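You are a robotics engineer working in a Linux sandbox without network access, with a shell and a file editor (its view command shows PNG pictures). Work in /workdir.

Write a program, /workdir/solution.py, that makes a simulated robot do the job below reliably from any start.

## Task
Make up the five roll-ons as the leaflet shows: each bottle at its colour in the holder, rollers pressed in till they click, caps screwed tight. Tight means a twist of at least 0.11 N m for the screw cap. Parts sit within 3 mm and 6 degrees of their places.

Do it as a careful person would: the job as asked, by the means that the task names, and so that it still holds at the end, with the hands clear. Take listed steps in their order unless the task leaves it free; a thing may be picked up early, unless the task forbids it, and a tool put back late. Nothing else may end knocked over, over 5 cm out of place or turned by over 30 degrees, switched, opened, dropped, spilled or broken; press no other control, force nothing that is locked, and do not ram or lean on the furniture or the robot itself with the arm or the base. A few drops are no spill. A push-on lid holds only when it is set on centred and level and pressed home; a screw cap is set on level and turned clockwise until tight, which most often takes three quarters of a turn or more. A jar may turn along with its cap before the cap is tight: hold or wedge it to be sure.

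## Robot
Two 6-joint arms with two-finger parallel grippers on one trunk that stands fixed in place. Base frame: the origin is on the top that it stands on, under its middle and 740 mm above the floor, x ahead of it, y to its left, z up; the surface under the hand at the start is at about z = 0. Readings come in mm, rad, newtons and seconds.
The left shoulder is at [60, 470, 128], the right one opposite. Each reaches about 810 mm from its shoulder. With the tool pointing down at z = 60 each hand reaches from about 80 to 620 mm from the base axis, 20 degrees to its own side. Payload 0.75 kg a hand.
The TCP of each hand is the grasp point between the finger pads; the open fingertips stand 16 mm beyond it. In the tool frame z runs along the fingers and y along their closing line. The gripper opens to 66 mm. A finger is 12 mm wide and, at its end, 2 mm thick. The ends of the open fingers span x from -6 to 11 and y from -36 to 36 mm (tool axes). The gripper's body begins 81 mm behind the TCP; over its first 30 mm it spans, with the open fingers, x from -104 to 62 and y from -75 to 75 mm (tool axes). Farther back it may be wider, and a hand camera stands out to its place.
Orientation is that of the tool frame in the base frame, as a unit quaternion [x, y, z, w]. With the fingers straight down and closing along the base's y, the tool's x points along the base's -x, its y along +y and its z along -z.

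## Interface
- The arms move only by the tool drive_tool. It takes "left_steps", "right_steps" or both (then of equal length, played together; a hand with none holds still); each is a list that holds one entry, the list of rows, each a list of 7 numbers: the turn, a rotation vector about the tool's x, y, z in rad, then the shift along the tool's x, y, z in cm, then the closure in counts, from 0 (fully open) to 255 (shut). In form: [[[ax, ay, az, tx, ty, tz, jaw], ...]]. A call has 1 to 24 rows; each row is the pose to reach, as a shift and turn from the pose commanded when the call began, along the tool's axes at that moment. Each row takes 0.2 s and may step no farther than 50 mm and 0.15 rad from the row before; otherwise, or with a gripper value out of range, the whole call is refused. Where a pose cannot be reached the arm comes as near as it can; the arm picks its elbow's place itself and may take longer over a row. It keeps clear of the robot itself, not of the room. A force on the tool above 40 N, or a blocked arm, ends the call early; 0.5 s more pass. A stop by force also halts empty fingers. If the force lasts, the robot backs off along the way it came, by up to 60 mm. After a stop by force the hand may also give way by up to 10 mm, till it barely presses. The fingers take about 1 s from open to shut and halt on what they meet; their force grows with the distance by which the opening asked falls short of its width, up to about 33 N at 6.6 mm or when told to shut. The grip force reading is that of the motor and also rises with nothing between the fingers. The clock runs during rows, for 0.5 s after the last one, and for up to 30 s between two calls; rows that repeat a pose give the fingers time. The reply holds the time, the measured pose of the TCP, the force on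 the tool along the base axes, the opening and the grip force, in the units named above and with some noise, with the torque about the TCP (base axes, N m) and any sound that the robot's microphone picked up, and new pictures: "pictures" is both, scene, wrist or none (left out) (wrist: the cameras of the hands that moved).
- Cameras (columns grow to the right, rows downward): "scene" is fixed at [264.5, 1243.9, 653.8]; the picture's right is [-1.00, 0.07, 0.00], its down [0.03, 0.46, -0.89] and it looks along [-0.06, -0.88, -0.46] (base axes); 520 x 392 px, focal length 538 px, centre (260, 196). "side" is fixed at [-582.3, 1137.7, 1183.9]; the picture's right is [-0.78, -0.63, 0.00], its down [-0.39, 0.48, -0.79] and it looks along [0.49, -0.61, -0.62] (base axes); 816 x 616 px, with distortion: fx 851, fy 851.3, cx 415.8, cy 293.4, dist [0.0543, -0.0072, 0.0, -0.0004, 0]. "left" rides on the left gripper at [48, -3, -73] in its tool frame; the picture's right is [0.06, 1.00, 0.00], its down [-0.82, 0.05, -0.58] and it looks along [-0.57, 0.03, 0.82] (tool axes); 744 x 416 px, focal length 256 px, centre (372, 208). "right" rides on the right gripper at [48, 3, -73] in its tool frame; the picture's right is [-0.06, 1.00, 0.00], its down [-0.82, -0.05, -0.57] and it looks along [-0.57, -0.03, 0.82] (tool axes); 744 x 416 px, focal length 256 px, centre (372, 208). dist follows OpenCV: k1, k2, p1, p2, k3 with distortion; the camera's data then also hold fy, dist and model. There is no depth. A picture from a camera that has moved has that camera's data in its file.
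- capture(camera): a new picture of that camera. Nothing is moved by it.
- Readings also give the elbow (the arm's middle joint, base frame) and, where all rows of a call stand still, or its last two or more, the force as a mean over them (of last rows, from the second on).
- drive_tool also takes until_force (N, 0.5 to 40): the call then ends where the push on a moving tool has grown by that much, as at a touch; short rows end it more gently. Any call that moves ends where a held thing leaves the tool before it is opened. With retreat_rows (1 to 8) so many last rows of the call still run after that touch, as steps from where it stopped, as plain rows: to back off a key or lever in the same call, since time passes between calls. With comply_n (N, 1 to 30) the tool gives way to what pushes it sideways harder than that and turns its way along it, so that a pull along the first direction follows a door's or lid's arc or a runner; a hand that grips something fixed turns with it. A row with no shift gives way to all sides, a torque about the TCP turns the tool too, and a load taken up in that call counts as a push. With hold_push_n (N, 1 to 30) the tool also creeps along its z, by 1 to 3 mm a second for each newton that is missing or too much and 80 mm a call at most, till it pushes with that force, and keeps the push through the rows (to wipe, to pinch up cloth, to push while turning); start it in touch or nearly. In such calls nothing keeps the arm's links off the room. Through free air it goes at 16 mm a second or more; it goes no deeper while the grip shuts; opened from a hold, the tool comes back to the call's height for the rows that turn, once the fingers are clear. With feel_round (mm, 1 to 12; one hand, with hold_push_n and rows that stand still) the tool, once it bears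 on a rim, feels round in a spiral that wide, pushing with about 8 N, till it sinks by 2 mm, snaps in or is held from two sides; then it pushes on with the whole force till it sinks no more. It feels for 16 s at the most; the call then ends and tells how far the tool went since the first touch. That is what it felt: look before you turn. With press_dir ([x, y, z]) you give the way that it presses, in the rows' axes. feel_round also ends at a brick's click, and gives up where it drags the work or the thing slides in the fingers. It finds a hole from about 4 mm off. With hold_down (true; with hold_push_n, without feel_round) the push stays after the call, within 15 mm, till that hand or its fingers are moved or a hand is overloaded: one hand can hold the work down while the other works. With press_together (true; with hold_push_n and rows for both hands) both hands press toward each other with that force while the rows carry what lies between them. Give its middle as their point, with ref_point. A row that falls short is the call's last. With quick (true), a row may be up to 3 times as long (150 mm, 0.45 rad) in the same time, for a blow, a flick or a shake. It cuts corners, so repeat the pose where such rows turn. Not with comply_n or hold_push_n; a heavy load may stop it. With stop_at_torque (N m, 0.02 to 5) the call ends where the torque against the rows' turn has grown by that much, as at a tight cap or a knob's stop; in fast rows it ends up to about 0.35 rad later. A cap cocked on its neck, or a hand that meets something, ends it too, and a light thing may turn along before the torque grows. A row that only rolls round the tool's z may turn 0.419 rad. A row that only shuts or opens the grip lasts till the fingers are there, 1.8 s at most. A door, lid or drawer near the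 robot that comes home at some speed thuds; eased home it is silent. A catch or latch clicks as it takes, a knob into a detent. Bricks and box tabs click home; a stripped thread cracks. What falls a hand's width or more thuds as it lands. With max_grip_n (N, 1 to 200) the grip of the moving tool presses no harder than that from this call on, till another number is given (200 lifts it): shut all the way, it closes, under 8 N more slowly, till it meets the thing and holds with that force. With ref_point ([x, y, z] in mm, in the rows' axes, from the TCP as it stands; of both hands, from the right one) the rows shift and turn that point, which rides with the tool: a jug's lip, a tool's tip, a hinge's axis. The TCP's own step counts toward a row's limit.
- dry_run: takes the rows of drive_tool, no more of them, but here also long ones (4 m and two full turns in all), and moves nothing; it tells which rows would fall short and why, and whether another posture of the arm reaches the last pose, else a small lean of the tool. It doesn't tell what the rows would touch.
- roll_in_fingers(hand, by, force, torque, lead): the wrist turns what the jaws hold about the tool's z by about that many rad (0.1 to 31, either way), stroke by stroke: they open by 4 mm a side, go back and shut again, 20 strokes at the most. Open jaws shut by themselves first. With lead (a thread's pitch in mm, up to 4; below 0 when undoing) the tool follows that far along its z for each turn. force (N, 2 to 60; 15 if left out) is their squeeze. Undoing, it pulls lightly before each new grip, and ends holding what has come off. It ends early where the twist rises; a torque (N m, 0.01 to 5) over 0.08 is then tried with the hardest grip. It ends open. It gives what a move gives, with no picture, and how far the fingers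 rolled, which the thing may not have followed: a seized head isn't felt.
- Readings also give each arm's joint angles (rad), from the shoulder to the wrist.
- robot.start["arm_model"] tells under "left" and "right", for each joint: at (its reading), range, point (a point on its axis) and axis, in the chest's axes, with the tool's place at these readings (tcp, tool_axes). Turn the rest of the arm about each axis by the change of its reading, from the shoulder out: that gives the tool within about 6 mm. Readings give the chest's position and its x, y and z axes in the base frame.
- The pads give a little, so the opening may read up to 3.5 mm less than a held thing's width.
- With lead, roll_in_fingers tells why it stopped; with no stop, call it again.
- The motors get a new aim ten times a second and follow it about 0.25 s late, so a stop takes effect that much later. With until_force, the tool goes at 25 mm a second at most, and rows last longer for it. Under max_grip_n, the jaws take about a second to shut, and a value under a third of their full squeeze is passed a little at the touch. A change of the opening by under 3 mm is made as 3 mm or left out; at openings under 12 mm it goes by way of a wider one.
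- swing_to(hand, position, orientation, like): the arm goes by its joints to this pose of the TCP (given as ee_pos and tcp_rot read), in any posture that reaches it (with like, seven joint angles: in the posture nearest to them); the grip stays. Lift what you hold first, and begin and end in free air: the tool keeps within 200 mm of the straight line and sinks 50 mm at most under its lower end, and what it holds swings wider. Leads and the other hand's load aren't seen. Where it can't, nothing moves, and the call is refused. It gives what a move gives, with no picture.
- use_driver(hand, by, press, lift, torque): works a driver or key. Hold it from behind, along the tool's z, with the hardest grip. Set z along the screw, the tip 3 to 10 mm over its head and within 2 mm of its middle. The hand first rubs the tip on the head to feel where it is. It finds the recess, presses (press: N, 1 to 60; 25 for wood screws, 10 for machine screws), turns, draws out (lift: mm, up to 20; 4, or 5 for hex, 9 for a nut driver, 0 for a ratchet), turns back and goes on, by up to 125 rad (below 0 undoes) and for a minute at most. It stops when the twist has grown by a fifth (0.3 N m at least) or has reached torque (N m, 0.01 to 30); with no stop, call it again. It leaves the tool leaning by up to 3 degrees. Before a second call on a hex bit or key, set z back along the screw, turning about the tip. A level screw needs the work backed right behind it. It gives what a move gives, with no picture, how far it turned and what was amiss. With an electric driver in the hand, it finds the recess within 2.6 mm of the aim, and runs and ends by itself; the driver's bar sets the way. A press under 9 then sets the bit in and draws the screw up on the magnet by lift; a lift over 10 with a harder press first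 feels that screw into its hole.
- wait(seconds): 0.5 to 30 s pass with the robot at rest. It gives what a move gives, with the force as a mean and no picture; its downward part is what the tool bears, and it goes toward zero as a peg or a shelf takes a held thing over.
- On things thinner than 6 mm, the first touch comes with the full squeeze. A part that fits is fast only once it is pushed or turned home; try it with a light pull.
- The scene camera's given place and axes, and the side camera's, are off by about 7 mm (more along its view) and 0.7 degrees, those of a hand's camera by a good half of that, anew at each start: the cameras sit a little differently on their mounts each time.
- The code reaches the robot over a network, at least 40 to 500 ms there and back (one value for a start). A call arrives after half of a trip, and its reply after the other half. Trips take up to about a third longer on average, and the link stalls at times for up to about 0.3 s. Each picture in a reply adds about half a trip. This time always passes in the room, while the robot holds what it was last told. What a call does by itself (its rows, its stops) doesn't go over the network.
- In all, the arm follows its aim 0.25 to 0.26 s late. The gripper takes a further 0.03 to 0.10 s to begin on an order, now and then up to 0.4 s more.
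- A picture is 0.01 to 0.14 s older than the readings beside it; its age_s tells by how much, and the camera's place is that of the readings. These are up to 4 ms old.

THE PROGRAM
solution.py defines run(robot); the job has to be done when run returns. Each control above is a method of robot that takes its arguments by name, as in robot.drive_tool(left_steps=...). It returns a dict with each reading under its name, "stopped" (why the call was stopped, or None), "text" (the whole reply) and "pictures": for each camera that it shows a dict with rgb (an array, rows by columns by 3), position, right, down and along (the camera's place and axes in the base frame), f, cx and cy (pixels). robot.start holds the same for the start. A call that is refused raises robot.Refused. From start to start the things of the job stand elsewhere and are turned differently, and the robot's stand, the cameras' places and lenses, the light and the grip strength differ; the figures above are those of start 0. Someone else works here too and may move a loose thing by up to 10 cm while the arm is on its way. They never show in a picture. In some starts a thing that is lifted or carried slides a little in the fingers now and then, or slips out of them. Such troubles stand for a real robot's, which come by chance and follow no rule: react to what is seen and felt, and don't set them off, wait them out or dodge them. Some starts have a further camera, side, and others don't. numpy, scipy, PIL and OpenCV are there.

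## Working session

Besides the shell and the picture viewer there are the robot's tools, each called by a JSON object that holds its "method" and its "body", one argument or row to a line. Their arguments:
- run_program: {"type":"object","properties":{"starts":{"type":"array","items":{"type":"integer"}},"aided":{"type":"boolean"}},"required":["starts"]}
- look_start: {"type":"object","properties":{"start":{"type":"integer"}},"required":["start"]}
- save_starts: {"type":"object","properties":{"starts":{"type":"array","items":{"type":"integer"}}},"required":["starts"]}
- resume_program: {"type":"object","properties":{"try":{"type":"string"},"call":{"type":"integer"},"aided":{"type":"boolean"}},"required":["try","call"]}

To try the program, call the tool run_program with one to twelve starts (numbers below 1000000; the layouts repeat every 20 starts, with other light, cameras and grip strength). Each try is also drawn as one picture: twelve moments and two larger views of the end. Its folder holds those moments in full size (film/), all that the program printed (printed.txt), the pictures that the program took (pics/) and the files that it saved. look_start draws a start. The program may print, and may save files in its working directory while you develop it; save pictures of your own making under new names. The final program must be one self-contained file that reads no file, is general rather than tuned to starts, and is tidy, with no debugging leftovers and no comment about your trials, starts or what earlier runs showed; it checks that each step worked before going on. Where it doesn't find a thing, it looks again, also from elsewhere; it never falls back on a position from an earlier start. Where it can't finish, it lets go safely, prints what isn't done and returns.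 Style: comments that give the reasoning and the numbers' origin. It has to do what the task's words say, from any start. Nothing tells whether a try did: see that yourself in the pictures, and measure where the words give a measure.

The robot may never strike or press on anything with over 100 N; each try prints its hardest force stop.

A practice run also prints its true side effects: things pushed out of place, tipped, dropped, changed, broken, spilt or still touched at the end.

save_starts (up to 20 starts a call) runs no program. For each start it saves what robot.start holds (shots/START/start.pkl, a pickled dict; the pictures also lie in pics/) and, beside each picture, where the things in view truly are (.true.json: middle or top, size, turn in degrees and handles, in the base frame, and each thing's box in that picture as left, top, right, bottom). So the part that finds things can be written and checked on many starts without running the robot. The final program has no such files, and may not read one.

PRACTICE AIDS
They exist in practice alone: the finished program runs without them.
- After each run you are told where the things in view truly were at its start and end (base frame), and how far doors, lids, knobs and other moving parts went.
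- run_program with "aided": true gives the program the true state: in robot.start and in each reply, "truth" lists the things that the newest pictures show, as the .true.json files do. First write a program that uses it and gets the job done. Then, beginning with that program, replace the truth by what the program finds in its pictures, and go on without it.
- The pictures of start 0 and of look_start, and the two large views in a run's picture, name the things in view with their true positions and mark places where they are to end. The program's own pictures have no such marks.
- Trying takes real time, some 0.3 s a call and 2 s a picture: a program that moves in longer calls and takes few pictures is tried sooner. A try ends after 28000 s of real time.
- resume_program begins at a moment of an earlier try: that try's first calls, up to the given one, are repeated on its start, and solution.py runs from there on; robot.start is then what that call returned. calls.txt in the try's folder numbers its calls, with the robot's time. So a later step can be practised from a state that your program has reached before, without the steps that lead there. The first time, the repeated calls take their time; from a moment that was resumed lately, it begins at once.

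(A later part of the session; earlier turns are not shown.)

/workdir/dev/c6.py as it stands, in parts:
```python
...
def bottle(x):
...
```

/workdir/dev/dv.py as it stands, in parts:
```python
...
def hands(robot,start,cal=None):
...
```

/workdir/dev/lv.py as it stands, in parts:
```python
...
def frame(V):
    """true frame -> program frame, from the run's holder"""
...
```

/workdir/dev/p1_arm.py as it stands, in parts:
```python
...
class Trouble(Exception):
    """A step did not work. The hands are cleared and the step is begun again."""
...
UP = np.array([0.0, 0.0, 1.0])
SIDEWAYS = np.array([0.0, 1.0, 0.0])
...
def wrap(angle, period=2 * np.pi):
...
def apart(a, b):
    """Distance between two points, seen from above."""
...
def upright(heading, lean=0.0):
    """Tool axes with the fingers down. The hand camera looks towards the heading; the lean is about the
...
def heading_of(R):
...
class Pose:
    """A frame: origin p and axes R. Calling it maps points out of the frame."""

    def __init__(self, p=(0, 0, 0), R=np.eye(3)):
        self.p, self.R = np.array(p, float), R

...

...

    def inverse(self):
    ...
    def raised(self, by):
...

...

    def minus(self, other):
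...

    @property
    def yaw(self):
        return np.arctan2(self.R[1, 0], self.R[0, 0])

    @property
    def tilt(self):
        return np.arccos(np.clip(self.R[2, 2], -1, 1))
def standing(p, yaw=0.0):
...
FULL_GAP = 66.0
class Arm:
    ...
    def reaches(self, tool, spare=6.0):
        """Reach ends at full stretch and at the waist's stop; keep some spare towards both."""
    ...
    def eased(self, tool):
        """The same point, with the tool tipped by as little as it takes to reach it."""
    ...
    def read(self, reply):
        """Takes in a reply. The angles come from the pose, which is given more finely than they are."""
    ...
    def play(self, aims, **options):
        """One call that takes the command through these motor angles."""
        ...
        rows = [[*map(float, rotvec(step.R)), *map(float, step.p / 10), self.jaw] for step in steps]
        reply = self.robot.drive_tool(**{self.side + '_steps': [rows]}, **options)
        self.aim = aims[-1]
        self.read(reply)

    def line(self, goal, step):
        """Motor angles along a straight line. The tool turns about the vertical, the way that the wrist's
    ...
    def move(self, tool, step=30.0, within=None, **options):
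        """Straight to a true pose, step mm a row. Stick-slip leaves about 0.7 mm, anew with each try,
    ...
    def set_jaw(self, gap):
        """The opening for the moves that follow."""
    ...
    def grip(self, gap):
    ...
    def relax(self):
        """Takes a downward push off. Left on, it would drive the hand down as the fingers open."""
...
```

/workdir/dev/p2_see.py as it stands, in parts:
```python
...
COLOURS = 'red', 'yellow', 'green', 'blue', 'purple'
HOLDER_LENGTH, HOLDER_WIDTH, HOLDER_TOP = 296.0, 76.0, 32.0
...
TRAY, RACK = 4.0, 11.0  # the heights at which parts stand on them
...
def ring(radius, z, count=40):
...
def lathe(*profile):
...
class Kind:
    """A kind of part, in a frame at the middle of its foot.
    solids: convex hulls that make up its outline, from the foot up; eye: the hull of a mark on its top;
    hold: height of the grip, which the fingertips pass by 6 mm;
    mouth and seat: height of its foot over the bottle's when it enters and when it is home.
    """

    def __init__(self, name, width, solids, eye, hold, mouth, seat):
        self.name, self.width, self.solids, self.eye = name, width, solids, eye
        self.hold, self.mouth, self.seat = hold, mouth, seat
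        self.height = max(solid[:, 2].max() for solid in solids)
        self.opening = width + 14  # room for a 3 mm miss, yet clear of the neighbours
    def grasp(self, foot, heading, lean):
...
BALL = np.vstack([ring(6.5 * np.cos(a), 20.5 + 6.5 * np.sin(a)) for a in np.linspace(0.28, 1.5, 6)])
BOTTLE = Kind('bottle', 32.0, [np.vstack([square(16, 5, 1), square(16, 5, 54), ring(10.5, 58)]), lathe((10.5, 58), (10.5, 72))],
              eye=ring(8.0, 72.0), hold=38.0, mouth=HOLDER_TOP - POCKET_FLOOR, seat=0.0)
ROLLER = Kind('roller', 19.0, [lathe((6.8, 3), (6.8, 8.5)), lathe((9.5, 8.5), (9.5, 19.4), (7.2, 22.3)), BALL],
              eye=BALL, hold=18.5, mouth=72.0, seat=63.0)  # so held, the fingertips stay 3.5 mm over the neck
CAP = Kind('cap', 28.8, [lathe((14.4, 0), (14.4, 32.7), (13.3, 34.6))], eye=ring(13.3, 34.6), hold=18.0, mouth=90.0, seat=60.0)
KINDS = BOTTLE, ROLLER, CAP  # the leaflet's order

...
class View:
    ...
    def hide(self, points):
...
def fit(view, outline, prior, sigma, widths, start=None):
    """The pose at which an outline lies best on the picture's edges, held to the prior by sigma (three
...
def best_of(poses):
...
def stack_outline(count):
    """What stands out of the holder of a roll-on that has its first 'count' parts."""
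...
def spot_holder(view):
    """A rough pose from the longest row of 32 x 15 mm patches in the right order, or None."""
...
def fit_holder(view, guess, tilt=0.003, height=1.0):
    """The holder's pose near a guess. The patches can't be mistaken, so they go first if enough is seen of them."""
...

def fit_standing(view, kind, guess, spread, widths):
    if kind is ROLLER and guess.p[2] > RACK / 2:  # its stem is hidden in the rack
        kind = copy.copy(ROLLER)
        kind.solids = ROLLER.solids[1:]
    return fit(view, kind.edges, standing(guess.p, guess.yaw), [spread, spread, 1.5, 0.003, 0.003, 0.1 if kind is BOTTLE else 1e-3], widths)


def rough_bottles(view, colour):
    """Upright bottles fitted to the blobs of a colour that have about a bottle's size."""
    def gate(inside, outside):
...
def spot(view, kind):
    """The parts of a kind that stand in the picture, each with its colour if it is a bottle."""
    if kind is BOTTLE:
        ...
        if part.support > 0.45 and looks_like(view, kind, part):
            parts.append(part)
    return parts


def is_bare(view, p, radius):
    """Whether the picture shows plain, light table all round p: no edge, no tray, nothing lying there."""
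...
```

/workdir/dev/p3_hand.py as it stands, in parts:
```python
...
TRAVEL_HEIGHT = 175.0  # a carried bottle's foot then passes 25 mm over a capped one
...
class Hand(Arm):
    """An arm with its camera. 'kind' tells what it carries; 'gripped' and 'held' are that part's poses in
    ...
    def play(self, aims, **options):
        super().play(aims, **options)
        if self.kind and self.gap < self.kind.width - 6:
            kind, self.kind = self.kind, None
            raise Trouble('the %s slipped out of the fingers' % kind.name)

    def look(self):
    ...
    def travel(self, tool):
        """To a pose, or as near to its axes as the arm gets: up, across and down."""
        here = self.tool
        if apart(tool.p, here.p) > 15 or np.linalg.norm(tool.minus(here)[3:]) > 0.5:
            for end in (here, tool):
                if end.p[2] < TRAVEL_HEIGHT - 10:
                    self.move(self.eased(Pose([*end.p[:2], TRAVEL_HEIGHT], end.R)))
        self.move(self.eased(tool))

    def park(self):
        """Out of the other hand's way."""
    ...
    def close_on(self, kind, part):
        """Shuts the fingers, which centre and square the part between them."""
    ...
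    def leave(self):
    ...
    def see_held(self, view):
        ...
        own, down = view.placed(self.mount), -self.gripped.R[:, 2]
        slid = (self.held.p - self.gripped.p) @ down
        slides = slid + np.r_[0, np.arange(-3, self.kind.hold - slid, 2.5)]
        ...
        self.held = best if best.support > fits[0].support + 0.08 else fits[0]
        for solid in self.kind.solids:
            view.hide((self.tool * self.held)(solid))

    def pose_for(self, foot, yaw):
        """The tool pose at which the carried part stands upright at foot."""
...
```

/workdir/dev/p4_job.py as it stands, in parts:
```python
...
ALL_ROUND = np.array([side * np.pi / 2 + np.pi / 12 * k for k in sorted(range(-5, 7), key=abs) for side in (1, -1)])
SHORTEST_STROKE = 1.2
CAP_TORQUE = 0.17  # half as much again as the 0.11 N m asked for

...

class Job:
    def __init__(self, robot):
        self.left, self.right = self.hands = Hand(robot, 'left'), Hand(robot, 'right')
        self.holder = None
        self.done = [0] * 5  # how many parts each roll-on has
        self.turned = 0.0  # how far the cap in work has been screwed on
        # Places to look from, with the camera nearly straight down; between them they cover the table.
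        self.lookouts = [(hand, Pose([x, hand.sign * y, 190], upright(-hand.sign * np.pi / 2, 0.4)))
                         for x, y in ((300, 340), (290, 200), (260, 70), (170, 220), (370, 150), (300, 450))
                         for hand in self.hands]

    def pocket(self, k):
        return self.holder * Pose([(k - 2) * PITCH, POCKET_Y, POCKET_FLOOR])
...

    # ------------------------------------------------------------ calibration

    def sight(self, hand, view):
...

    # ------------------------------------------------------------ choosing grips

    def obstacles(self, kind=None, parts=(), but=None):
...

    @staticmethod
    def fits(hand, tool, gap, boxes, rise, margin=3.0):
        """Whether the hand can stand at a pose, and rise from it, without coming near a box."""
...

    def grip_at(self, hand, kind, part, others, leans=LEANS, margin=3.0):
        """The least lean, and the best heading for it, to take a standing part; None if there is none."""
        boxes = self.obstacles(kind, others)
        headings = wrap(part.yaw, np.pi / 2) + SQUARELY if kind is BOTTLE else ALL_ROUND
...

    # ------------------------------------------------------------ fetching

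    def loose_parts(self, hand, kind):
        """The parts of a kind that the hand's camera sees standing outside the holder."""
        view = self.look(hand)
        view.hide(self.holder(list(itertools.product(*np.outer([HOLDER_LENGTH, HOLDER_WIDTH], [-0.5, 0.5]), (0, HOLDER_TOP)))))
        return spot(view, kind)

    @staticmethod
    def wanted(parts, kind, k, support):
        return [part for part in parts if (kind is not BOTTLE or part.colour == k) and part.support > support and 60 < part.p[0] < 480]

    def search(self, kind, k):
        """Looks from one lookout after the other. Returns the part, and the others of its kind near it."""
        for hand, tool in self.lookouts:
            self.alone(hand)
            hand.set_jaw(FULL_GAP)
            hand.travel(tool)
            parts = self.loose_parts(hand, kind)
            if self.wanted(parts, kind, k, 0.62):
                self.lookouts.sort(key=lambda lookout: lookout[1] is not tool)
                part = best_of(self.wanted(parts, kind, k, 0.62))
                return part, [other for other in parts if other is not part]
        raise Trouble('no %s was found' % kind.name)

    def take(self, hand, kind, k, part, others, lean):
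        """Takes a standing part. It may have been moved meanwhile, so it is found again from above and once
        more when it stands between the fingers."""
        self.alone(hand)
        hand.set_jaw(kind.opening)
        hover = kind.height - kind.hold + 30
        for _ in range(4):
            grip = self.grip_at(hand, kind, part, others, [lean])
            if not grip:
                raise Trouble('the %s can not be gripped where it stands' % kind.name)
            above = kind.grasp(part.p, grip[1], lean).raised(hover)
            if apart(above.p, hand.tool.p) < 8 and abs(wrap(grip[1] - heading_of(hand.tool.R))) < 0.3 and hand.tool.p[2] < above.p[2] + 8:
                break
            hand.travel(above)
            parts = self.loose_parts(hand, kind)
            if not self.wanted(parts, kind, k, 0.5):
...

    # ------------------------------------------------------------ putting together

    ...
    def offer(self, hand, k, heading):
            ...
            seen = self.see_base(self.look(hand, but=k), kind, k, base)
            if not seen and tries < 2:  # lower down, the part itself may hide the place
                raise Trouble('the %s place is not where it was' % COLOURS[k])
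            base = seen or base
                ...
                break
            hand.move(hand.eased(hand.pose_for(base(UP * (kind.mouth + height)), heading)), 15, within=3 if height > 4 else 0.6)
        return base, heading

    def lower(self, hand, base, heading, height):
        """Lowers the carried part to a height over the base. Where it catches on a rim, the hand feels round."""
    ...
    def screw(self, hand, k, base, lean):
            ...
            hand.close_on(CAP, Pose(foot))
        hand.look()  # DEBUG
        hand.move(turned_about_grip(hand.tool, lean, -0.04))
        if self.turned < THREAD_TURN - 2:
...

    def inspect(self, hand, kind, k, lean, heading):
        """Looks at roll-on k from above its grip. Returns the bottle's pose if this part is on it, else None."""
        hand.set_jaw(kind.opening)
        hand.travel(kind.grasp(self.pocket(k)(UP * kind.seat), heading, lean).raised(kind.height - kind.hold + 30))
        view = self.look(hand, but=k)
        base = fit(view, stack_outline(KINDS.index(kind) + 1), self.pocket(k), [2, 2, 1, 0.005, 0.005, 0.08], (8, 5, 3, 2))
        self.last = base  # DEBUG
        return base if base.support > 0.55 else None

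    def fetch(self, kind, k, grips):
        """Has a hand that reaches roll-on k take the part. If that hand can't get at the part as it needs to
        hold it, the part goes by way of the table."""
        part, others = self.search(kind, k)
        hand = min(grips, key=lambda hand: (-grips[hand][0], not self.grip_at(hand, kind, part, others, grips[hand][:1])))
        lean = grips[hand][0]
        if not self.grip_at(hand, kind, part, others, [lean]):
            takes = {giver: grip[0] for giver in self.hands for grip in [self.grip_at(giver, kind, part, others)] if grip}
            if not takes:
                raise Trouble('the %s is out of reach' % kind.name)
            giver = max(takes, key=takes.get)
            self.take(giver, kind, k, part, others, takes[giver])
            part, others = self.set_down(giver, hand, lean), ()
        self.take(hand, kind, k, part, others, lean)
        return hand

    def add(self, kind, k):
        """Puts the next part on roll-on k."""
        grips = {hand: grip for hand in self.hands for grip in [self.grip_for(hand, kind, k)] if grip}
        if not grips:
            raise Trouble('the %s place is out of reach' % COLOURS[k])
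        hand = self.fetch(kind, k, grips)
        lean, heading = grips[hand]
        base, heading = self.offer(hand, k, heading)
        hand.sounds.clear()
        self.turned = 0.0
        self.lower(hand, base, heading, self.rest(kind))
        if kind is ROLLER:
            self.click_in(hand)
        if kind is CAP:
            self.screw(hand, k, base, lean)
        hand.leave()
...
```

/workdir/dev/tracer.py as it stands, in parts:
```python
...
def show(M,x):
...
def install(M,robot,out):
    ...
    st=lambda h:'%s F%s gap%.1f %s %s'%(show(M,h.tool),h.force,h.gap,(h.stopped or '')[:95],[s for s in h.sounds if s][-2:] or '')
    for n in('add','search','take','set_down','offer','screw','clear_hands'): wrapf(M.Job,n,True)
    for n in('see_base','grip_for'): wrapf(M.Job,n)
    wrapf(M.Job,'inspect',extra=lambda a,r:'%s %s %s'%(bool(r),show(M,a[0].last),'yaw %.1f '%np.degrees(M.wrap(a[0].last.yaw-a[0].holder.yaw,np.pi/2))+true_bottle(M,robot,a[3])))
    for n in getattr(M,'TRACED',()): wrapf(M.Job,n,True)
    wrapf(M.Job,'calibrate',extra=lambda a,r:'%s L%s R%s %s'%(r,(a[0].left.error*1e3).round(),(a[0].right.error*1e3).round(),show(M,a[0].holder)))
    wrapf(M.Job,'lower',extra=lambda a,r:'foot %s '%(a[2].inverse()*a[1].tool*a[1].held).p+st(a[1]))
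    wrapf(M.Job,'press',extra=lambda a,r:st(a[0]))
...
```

View /workdir/v1.jpg

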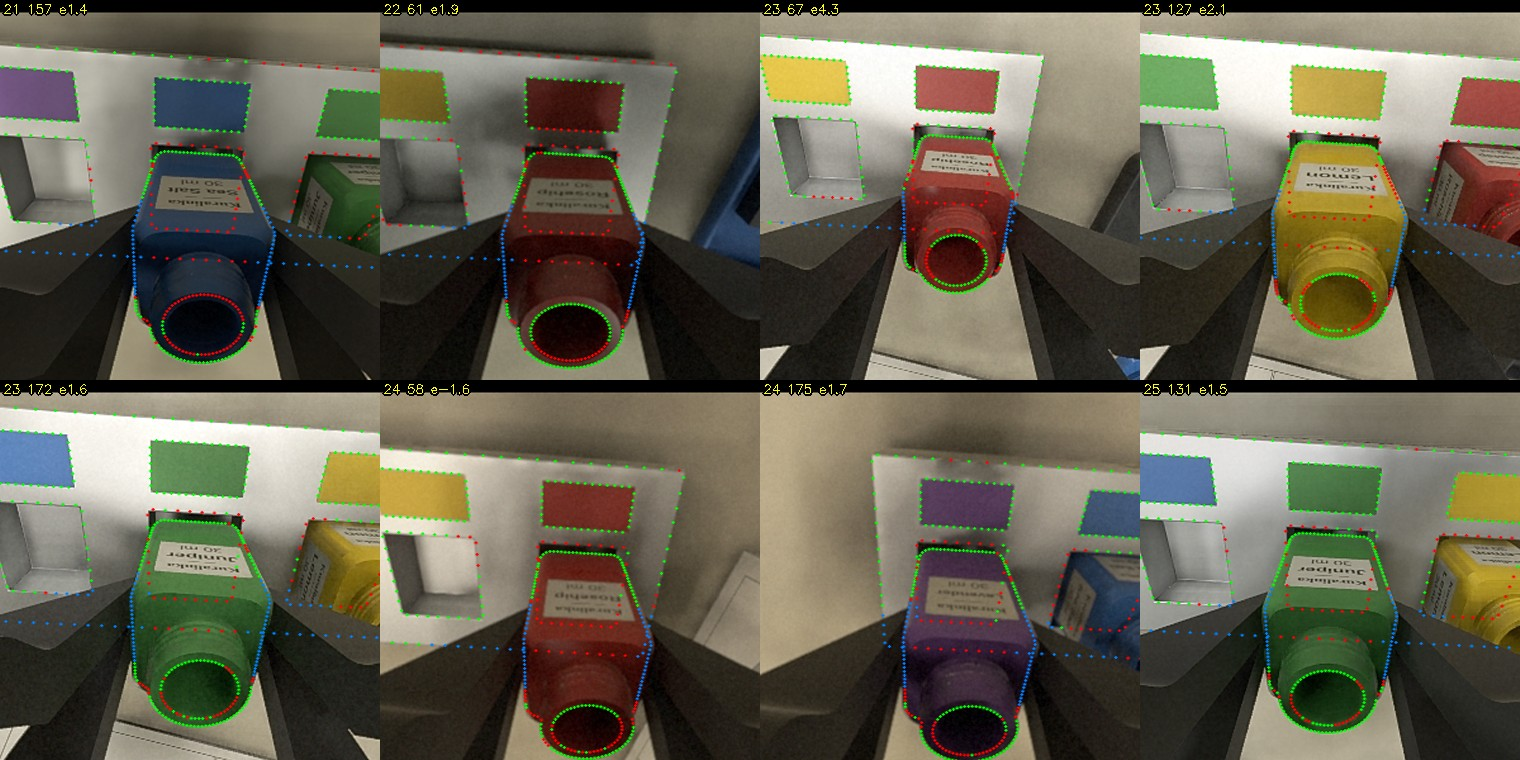

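```bash
cd /workdir/dev && mkdir -p bak && cp p1_arm.py p2_see.py p3_hand.py p4_job.py tracer.py bak/ && python - <<'E'
import re
def sub(fn,a,b):
    s=open(fn).read(); assert s.count(a)==1,(fn,a,s.count(a)); open(fn,'w').write(s.replace(a,b))
# --- p1
sub('p1_arm.py',"""        reply = self.robot.drive_tool(**{self.side + '_steps': [rows]}, **options)
""","""        try:
            reply = self.robot.drive_tool(**{self.side + '_steps': [rows]}, **options)
        except self.robot.Refused as reason:
            raise Trouble('a move was refused: %s' % reason)
""")
# --- p2
sub('p2_see.py',"""    hold: height of the grip, which the fingertips pass by 6 mm;
    mouth and seat: height of its foot over the bottle's when it enters and when it is home.
    \"\"\"

    def __init__(self, name, width, solids, eye, hold, mouth, seat):
        self.name, self.width, self.solids, self.eye = name, width, solids, eye
        self.hold, self.mouth, self.seat = hold, mouth, seat
""","""    hold: height of the grip, which the fingertips pass by 6 mm; shoulder: height at which it narrows;
    mouth and seat: height of its foot over the bottle's when it enters and when it is home.
    \"\"\"

    def __init__(self, name, width, solids, eye, hold, shoulder, mouth, seat):
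        self.name, self.width, self.solids, self.eye = name, width, solids, eye
        self.hold, self.shoulder, self.mouth, self.seat = hold, shoulder, mouth, seat
""")
sub('p2_see.py',"eye=ring(8.0, 72.0), hold=38.0, mouth","eye=ring(8.0, 72.0), hold=36.0, shoulder=54.0, mouth")
sub('p2_see.py',"eye=BALL, hold=18.5, mouth=72.0, seat=63.0)  # so held, the fingertips stay 3.5 mm over the neck","eye=BALL, hold=18.5, shoulder=19.4, mouth=72.0, seat=63.0)  # so held, the fingertips stay over the neck")
sub('p2_see.py',"""CAP = Kind('cap', 28.8, [lathe((14.4, 0), (14.4, 32.7), (13.3, 34.6))], eye=ring(13.3, 34.6), hold=18.0, mouth=90.0, seat=60.0)""",
"""CAP = Kind('cap', 28.8, [lathe((14.4, 0), (14.4, 32.7), (13.3, 34.6))],
           eye=ring(13.3, 34.6), hold=18.0, shoulder=32.7, mouth=90.0, seat=60.0)""")
sub('p2_see.py',"""def fit_standing(view, kind, guess, spread, widths):
    if kind is ROLLER and guess.p[2] > RACK / 2:  # its stem is hidden in the rack
        kind = copy.copy(ROLLER)
        kind.solids = ROLLER.solids[1:]
    return fit(view, kind.edges, standing(guess.p, guess.yaw), [spread, spread, 1.5, 0.003, 0.003, 0.1 if kind is BOTTLE else 1e-3], widths)
""","""def fit_standing(view, kind, guess, spread, widths):
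    \"\"\"An upright part near a guess. A fit may stick on what a part mirrors, so the best of five is taken.\"\"\"
    prior, sigma = standing(guess.p, guess.yaw), [spread, spread, 1.5, 0.003, 0.003, 0.1 if kind is BOTTLE else 1e-3]
    if kind is ROLLER and guess.p[2] > RACK / 2:  # its stem is hidden in the rack or the neck
        kind = copy.copy(ROLLER)
        kind.solids = ROLLER.solids[1:]
    return best_of(fit(view, kind.edges, prior, sigma, widths, Pose(prior.p + shift, prior.R))
                   for shift in (0, *ring(1.5, 0, 4)))
""")
sub('p2_see.py','''    """The parts of a kind that stand in the picture, each with its colour if it is a bottle."""''','''    """The parts of a kind that stand in the picture, each with its neighbours and, if a bottle, its colour."""''')
sub('p2_see.py',"""            parts.append(part)
    return parts
""","""            parts.append(part)
    for part in parts:
        part.neighbours = [other for other in parts if apart(other.p, part.p) > kind.width / 2]
    return parts
""")
sub('p1_arm.py','''    """A frame: origin p and axes R. Calling it maps points out of the frame."""
''','''    """A frame: origin p and axes R. Calling it maps points out of the frame."""

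    neighbours = ()  # of a loose part: the others of its kind that were seen with it
''')
# --- p3
sub('p3_hand.py',"""        super().play(aims, **options)
        if self.kind and self.gap < self.kind.width - 6:
            kind, self.kind = self.kind, None
            raise Trouble('the %s slipped out of the fingers' % kind.name)
""","""        kind, gap = self.kind, self.gap
        super().play(aims, **options)
        if kind and self.gap < gap - 4:
            if self.gap < 6:  # with a wider gap the fingers may still have it by its neck
                self.kind = None
            raise Trouble('the %s slipped in the fingers' % kind.name)
""")
sub('p3_hand.py',"""    def park(self):""","""    def rise(self):
        if self.tool.p[2] < TRAVEL_HEIGHT - 10:
            self.move(self.eased(Pose([*self.tool.p[:2], TRAVEL_HEIGHT], self.tool.R)))

    def park(self):""")
sub('p3_hand.py',"""        here = self.tool
        if apart(tool.p, here.p) > 15 or np.linalg.norm(tool.minus(here)[3:]) > 0.5:
            for end in (here, tool):
                if end.p[2] < TRAVEL_HEIGHT - 10:
                    self.move(self.eased(Pose([*end.p[:2], TRAVEL_HEIGHT], end.R)))
""","""        if apart(tool.p, self.tool.p) > 15 or np.linalg.norm(tool.minus(self.tool)[3:]) > 0.5:
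            self.rise()
            if tool.p[2] < TRAVEL_HEIGHT - 10:
                self.move(self.eased(Pose([*tool.p[:2], TRAVEL_HEIGHT], tool.R)))
""")
s=open('p3_hand.py').read()
a=s.index("        slid = (self.held.p"); b=s.index("        for solid in self.kind.solids:")
s=s[:a]+"""        slides = np.arange(0, self.kind.shoulder - self.kind.hold + 8, 2.5)  # any further and it would be gone
        fits = [fit(own, self.kind.edges, Pose(self.gripped.p + down * slide, self.gripped.R),
                    [0.8, 0.4, 1.2, 0.008, 0.012, 0.005], (5, 3, 2)) for slide in slides]
        known = self.gripped.p, self.held.p  # the picture must speak clearly for any other place
        self.held = max(fits, key=lambda pose: pose.support - sum(0.06 for p in known if np.linalg.norm(pose.p - p) > 3))
"""+s[b:]
s=s.replace("""    def pose_for(self, foot, yaw):""","""    @property
    def lean(self):
        \"\"\"The lean with which the carried part was gripped.\"\"\"
        return np.arcsin(self.gripped.R[0, 2])

    def pose_for(self, foot, yaw):""")
open('p3_hand.py','w').write(s)

# --- p4
s=open('p4_job.py').read()
a=s.index("class Job:"); b=s.index("    def pocket(self, k):")
s=s[:a]+'''class Job:
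    def __init__(self, robot):
        self.left, self.right = self.hands = Hand(robot, 'left'), Hand(robot, 'right')
        self.holder = None
        self.done = [0] * 5  # how many parts each roll-on has
        self.lookouts = [np.array([x, sign * y, 0.0]) for x, y in LOOKOUTS for sign in (1, -1)]
        # The part in work: where it last stood, the grip that set it on its roll-on, how far it is screwed on.
        self.stood, self.set_on, self.turned = None, None, 0.0

'''+s[b:]
s=s.replace("SHORTEST_STROKE = 1.2\n","""# Points on the table to look down on, to either side. A picture covers 180 mm across and all the depth.
LOOKOUTS = (300, 400), (300, 270), (280, 150), (260, 40), (300, 520), (200, 90), (200, 210), (200, 330), (370, 210), (370, 340)
SHORTEST_STROKE = 1.2
""")
s=s.replace('''    # ------------------------------------------------------------ calibration
''','''    def overlook(self, hand, p):
        """A picture from straight above a point. The lean takes the fingers out of the way and puts the
        middle of what is left of the picture 65 mm behind the hand."""
        y = hand.sign * max(hand.sign * p[1], -60)
        near, far = (Pose([p[0], y + way * 65, 190], upright(way * np.pi / 2, 0.4)) for way in (hand.sign, -hand.sign))
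        self.alone(hand)
        hand.set_jaw(FULL_GAP)
        hand.travel(far if hand.reaches(far) else near)
        return self.look(hand)

    # ------------------------------------------------------------ calibration
''')
s=s.replace('''    # ------------------------------------------------------------ choosing grips
''','''    def find_holder_again(self, hand):
        """In case someone has moved it."""
        for side in (0, 100, -100):
            view = self.overlook(hand, self.holder.p + SIDEWAYS * side)
            guess = spot_holder(view)
            pose = guess and fit_holder(view, guess)
            if pose and pose.count > 120:
                if apart(pose.p, self.holder.p) > 5 or abs(wrap(pose.yaw - self.holder.yaw)) > 0.04:
                    self.holder = standing([*pose.p[:2], 0], pose.yaw)
                return

    # ------------------------------------------------------------ choosing grips
''')
s=s.replace('''    def grip_at(self, hand, kind, part, others, leans=LEANS, margin=3.0):''','''    def grip_at(self, hand, kind, part, leans=LEANS, margin=3.0):''').replace("boxes = self.obstacles(kind, others)","boxes = self.obstacles(kind, part.neighbours)")
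a=s.index("    # ------------------------------------------------------------ fetching"); b=s.index("    # ------------------------------------------------------------ putting together")
s=s[:a]+'''    # ------------------------------------------------------------ fetching

    def loose_parts(self, view, kind, k):
        """The parts in the picture that would do for roll-on k. Beyond x = 440 stands the leaflet, whose
        drawings can pass for parts."""
        view.hide(self.holder(list(itertools.product(*np.outer([HOLDER_LENGTH, HOLDER_WIDTH], [-0.5, 0.5]), (0, HOLDER_TOP)))))
        return [part for part in spot(view, kind) if part.colour in (k, None) and part.support > 0.5 and 60 < part.p[0] < 440]

    def search(self, kind, k):
        """Looks round where the part last stood, then at one lookout after the other, till one is seen clearly.
        Parts left on the table go first."""
        found = []
        for p in ([] if self.stood is None else [self.stood + SIDEWAYS * 50, self.stood - SIDEWAYS * 50]) + self.lookouts:
            found += self.loose_parts(self.overlook(self.left if p[1] > 0 else self.right, p), kind, k)
            if found and best_of(found).support > 0.7:
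                self.lookouts.sort(key=lambda lookout: lookout is not p)
                return max(found, key=lambda part: (part.support > 0.7, part.p[2] < 2, part.support))
        if not found:
            raise Trouble('no %s was found' % kind.name)
        return best_of(found)

    def take(self, hand, kind, k, part, lean):
        """Takes a loose part. It may have been moved meanwhile, so it is found again from just above."""
        self.alone(hand)
        hand.set_jaw(kind.opening)
        for looks in range(5):
            self.stood, grip = part.p, self.grip_at(hand, kind, part, [lean])
            if not grip:
                raise Trouble('the %s can not be gripped where it stands' % kind.name)
            above = kind.grasp(part.p, grip[1], lean).raised(kind.height - kind.hold + 30)
            if looks and apart(above.p, hand.tool.p) < 8 and abs(wrap(grip[1] - heading_of(hand.tool.R))) < 0.3:
                return self.grab(hand, kind, part, *grip)
            hand.travel(above)
            parts = self.loose_parts(self.look(hand), kind, k)
            if not parts:
                raise Trouble('the %s is no longer there' % kind.name)
            part = min(parts, key=lambda other: apart(other.p, self.stood))
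        raise Trouble('the %s does not stay in one place' % kind.name)

    def grab(self, hand, kind, part, lean, heading, k=None):
        """Goes down round a part (on roll-on k, if given), centres on it by a last look and shuts."""
        tool = kind.grasp(part.p, heading, lean)
        hand.set_jaw(kind.opening)
        hand.travel(tool.raised(kind.height - kind.hold + 30))
        hand.move(tool, 10, until_force=15)
        if hand.stopped:
            raise Trouble('the fingers met something')
        hand.move(tool, within=1.0)
        seen = fit_standing(self.look(hand, but=k), kind, part, 3, (8, 5, 3, 2))
        if seen.support < 0.45:
            raise Trouble('the %s is not between the fingers' % kind.name)
        tool = kind.grasp(seen.p, heading, lean)
        if np.linalg.norm(tool.p - hand.tool.p) > 1.8:
            hand.move(tool, within=0.8)
        hand.close_on(kind, seen)

    def bare_place(self, looker, kind, grips):
        """A place on bare table where each (hand, lean) of the grips can hold the part, turned to the heading
        of the first. The looker is an empty hand. Both arms reach only a patch round (230, 0)."""
        def usable(p):
            for yaw in np.arange(6 if kind is BOTTLE else 1) * np.pi / 12:
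                ways = [self.grip_at(hand, kind, standing(p, yaw), [lean], 10) for hand, lean in grips]
                if all(ways):
                    return standing(p, ways[0][1])
            return None

        holder, views = self.holder.inverse(), {}
        grid = [np.array([x, y, 0.0]) for x in range(150, 346, 15) for y in range(-210, 211, 15)]
        grid = [p for p in sorted(grid, key=lambda p: apart(p, (230, 0)))
                if np.any(np.abs(holder(p)[:2]) > (HOLDER_LENGTH / 2 + 35, HOLDER_WIDTH / 2 + 35))]
        for room in (36, 27):
            for place in filter(None, map(usable, grid)):
                if all(abs(place.p[1] - y) > 45 for y in views):
                    views[place.p[1]] = self.overlook(looker, place.p)
                if any(is_bare(view, place.p, room) for view in views.values()):
                    return place
        raise Trouble('there is no bare place for the %s' % kind.name)

    def set_down(self, hand, place):
        """Stands the carried part on the table and returns its pose. It may have slid, so it goes by touch."""
        tool = place * hand.gripped.inverse()
        self.alone(hand)
        hand.travel(tool.raised(hand.kind.shoulder - hand.kind.hold + 25))
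        hand.look()
        for _ in range(3):  # the joints' friction can feign a touch
            hand.move(tool.raised(-4), 5, until_force=12)
            if (hand.tool * hand.held).p[2] < 4:
                break
        self.stood = (hand.tool * hand.held).p * [1, 1, 0]
        hand.leave()
        return standing(self.stood, place.yaw)

    def fetch(self, kind, k, grips):
        """Has a hand that reaches roll-on k take the part. If that hand can't get at the part as it needs to
        hold it, the part goes by way of the table."""
        part = self.search(kind, k)
        hand = min(grips, key=lambda hand: (-grips[hand][0], not self.grip_at(hand, kind, part, grips[hand][:1])))
        lean = grips[hand][0]
        if not self.grip_at(hand, kind, part, [lean]):
            leans = {giver: grip[0] for giver in self.hands for grip in [self.grip_at(giver, kind, part)] if grip}
            if not leans:
                raise Trouble('the %s is out of reach' % kind.name)
            giver = max(leans, key=leans.get)
            place = self.bare_place(giver, kind, [(giver, leans[giver]), (hand, lean)])
            self.take(giver, kind, k, part, leans[giver])
            part = self.set_down(giver, place)
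        self.take(hand, kind, k, part, lean)
        return hand

'''+s[b:]
s=s.replace("""            if not seen and tries < 2:  # lower down, the part itself may hide the place
""","""            if not seen and tries == 1:  # higher up the place may be out of the picture, lower down hidden by the part
""")
s=s.replace("""            hand.move(hand.eased(hand.pose_for(base(UP * (kind.mouth + height)), heading)), 15, within=3 if height > 4 else 0.6)
""","""            tool = hand.eased(hand.pose_for(base(UP * (kind.mouth + height)), heading))
            if tries:
                hand.move(tool, 15, within=0.6)
            else:
                hand.move(tool, 15, **({} if seen else {'until_force': 15}))
""")
a=s.index("    def lower("); b=s.index("    @staticmethod\n    def press")
s=s[:a]+'''    def lower(self, hand, base, heading):
        """Lowers the carried part and tells whether it came to rest. Pushed against a rim, the soft arm slides
        outward. So the first stage only just enters, and the hand backs off before it feels for the opening."""
        rest = self.rest(hand.kind)
        for height in (hand.kind.mouth - 9, rest - 2):
            goal = hand.pose_for(base(UP * height), heading)
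            hand.move(goal, 4, until_force=12)
            if hand.tool.p[2] > goal.p[2] + 6:
                hand.move(Pose([*goal.p[:2], hand.tool.p[2] + 3], goal.R), within=0.7)
                self.press(hand, 12, feel_round=5)
                break
        return (base.inverse() * hand.tool * hand.held).p[2] < rest + 4.5

    def insert(self, hand, k, heading):
        """Sets the carried part into its opening; returns the roll-on's frame as it was seen."""
        for _ in range(3):
            base, heading = self.offer(hand, k, heading)
            hand.sounds.clear()
            if self.lower(hand, base, heading):
                return base
            hand.relax()
        raise Trouble('the %s does not go in' % hand.kind.name)

'''+s[b:]
s=s.replace("        hand.look()  # DEBUG\n","")
a=s.index("    def inspect(")
s=s[:a]+'''    def inspect(self, hand, kind, k, lean, heading):
        """Lets go and checks from above that the part is on roll-on k. Returns the bottle's pose."""
        hand.leave()
        hand.travel(kind.grasp(self.pocket(k)(UP * kind.seat), heading, lean).raised(kind.height - kind.hold + 30))
        outline = stack_outline(KINDS.index(kind) + 1)
        base = fit(self.look(hand, but=k), outline, self.pocket(k), [2, 2, 1, 0.005, 0.005, 0.08], (8, 5, 3, 2))
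        if base.support < 0.55:
            raise Trouble('the %s does not sit as it should' % kind.name)
        return base

    def square_up(self, hand, k, base, lean, heading):
        """A pocket lets its bottle turn by 7.5 degrees; over 4 of the 6 allowed, it is turned back by the cap."""
        for _ in range(3):
            skew = wrap(base.yaw - self.holder.yaw, np.pi / 2)
            if abs(skew) < np.radians(4):
                return
            self.grab(hand, CAP, Pose(base(UP * CAP.seat)), lean, heading, k)
            hand.move(turned_about_grip(hand.tool, lean, skew))
            base = self.inspect(hand, CAP, k, lean, heading)
        raise Trouble('the bottle stands askew')

    # ------------------------------------------------------------ the steps and their retries

    def add(self, kind, k):
        """Puts the next part on roll-on k. If an earlier attempt left it there, it is gripped again."""
        if self.set_on:
            (hand, lean, heading), self.set_on, base = self.set_on, None, self.pocket(k)
            self.alone(hand)
            self.grab(hand, kind, base.raised(self.rest(kind)), lean, heading, k)
        else:
            grips = {hand: grip for hand in self.hands for grip in [self.grip_for(hand, kind, k)] if grip}
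            if not grips:
                raise Trouble('the %s place is out of reach' % COLOURS[k])
            hand = self.fetch(kind, k, grips)
            lean, heading = grips[hand]
            self.turned = 0.0
            base = self.insert(hand, k, heading)
        self.set_on = hand, lean, heading
        if kind is ROLLER:
            self.click_in(hand)
        if kind is CAP:
            self.screw(hand, k, base, lean)
        base = self.inspect(hand, kind, k, lean, heading)
        if kind is CAP:
            self.square_up(hand, k, base, lean, heading)
        self.done[k] += 1
        self.stood = self.set_on = None

    def clear_hands(self):
        """After trouble: leaves a part that is on its roll-on, stands any other on the table."""
        for hand in self.hands:
            if hand.kind and self.set_on:
                hand.leave()
            hand.rise()
        hand, empty = self.hands if self.left.kind else self.hands[::-1]
        if self.holder:
            self.find_holder_again(empty)
        if hand.kind:
            self.set_down(hand, self.bare_place(empty, hand.kind, [(hand, hand.lean)]))

    def withdraw(self):
        if self.left.kind or self.right.kind:
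            self.clear_hands()
        for hand in self.hands:
            hand.park()

    def persist(self, name, step, *arguments):
        """Tries a step up to six times and tells whether it worked."""
        for attempt in range(6):
            try:
                if attempt:
                    self.clear_hands()
                step(*arguments)
                return True
            except Trouble as trouble:
                print('%s: %s' % (name, trouble))
        return False


def run(robot):
    job = Job(robot)
    steps = [('%s %s' % (COLOURS[k], kind.name), kind, k) for kind in KINDS for k in range(5)]
    if job.persist('survey', job.survey):
        while steps and job.persist(steps[0][0], job.add, *steps[0][1:]):
            steps.pop(0)
    job.persist('withdrawing', job.withdraw)
    print('Not done: %s.' % ', '.join(step[0] for step in steps) if steps else 'All five roll-ons are made up.')
'''
open('p4_job.py','w').write(s)
E
python build.py && python -c "import main" && cat > y1.py <<'E'
from w1 import *
import time
j=job_at('026_start23',300)
for h in j.hands: h.error=np.zeros(6)
print('lean check',[round(float(np.arcsin((Pose([0,0,0],upright(1,l)).inverse()*standing([0,0,0],1)).R[0,2])),2) for l in(-.3,0.2)])
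for p in j.lookouts+[np.array([x,y,0.]) for x in(150,230,330,400) for y in(-60,0.1,60)]:
    hand=j.left if p[1]>0 else j.right
    y = hand.sign * max(hand.sign * p[1], -60)
    near, far = (Pose([p[0], y + way * 65, 190], upright(way * np.pi / 2, 0.4)) for way in (hand.sign, -hand.sign))
    if p[1]>0: print(p,hand.reaches(far),hand.reaches(near),end=' | ')
E
python y1.py
```

```text
lean check [-0.3, 0.2]
[300. 400.   0.] True True | [300. 270.   0.] True True | [280. 150.   0.] True True | [260.  40.   0.] False True | [300. 520.   0.] True True | [200.  90.   0.] False True | [200. 210.   0.] True True | [200. 330.   0.] True True | [370. 210.   0.] True True | [370. 340.   0.] True True | [150.    0.1   0. ] False False | [150.  60.   0.] False True | [230.    0.1   0. ] False True | [230.  60.   0.] False True | [330.    0.1   0. ] False True | [330.  60.   0.] False True | [400.    0.1   0. ] False True | [400.  60.   0.] False True | 
```

```bash
cd /workdir/dev && python - <<'E'
s=open('tracer.py').read()
s=s.replace("for n in('add','search','take','set_down','offer','screw','clear_hands'): wrapf(M.Job,n,True)","for n in('add','search','take','grab','set_down','offer','clear_hands'): wrapf(M.Job,n,True)\n    wrapf(M.Job,'screw',True,lambda a,r:'turned %.1f'%a[0].turned); wrapf(M.Job,'find_holder_again',extra=lambda a,r:show(M,a[0].holder))")
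s=s.replace("""'%s %s %s'%(bool(r),show(M,a[0].last),'yaw %.1f '%np.degrees(M.wrap(a[0].last.yaw-a[0].holder.yaw,np.pi/2))+true_bottle(M,robot,a[3])))""","""'%s %s'%(show(M,r),'yaw %.1f '%np.degrees(M.wrap(r.yaw-a[0].holder.yaw,np.pi/2))+true_bottle(M,robot,a[3])))""")
s=s.replace("""lambda a,r:'foot %s '%(a[2].inverse()*a[1].tool*a[1].held).p+st(a[1]))""","""lambda a,r:'%s foot %s '%(r,(a[2].inverse()*a[1].tool*a[1].held).p)+st(a[1]))""")
open('tracer.py','w').write(s)
E
cp wrapper.py ../solution.py; cat ../solution.py
```

```text
import sys
sys.path.insert(0,'/workdir/dev')
import main, tracer
def run(robot):
    tracer.go(main,robot)
```

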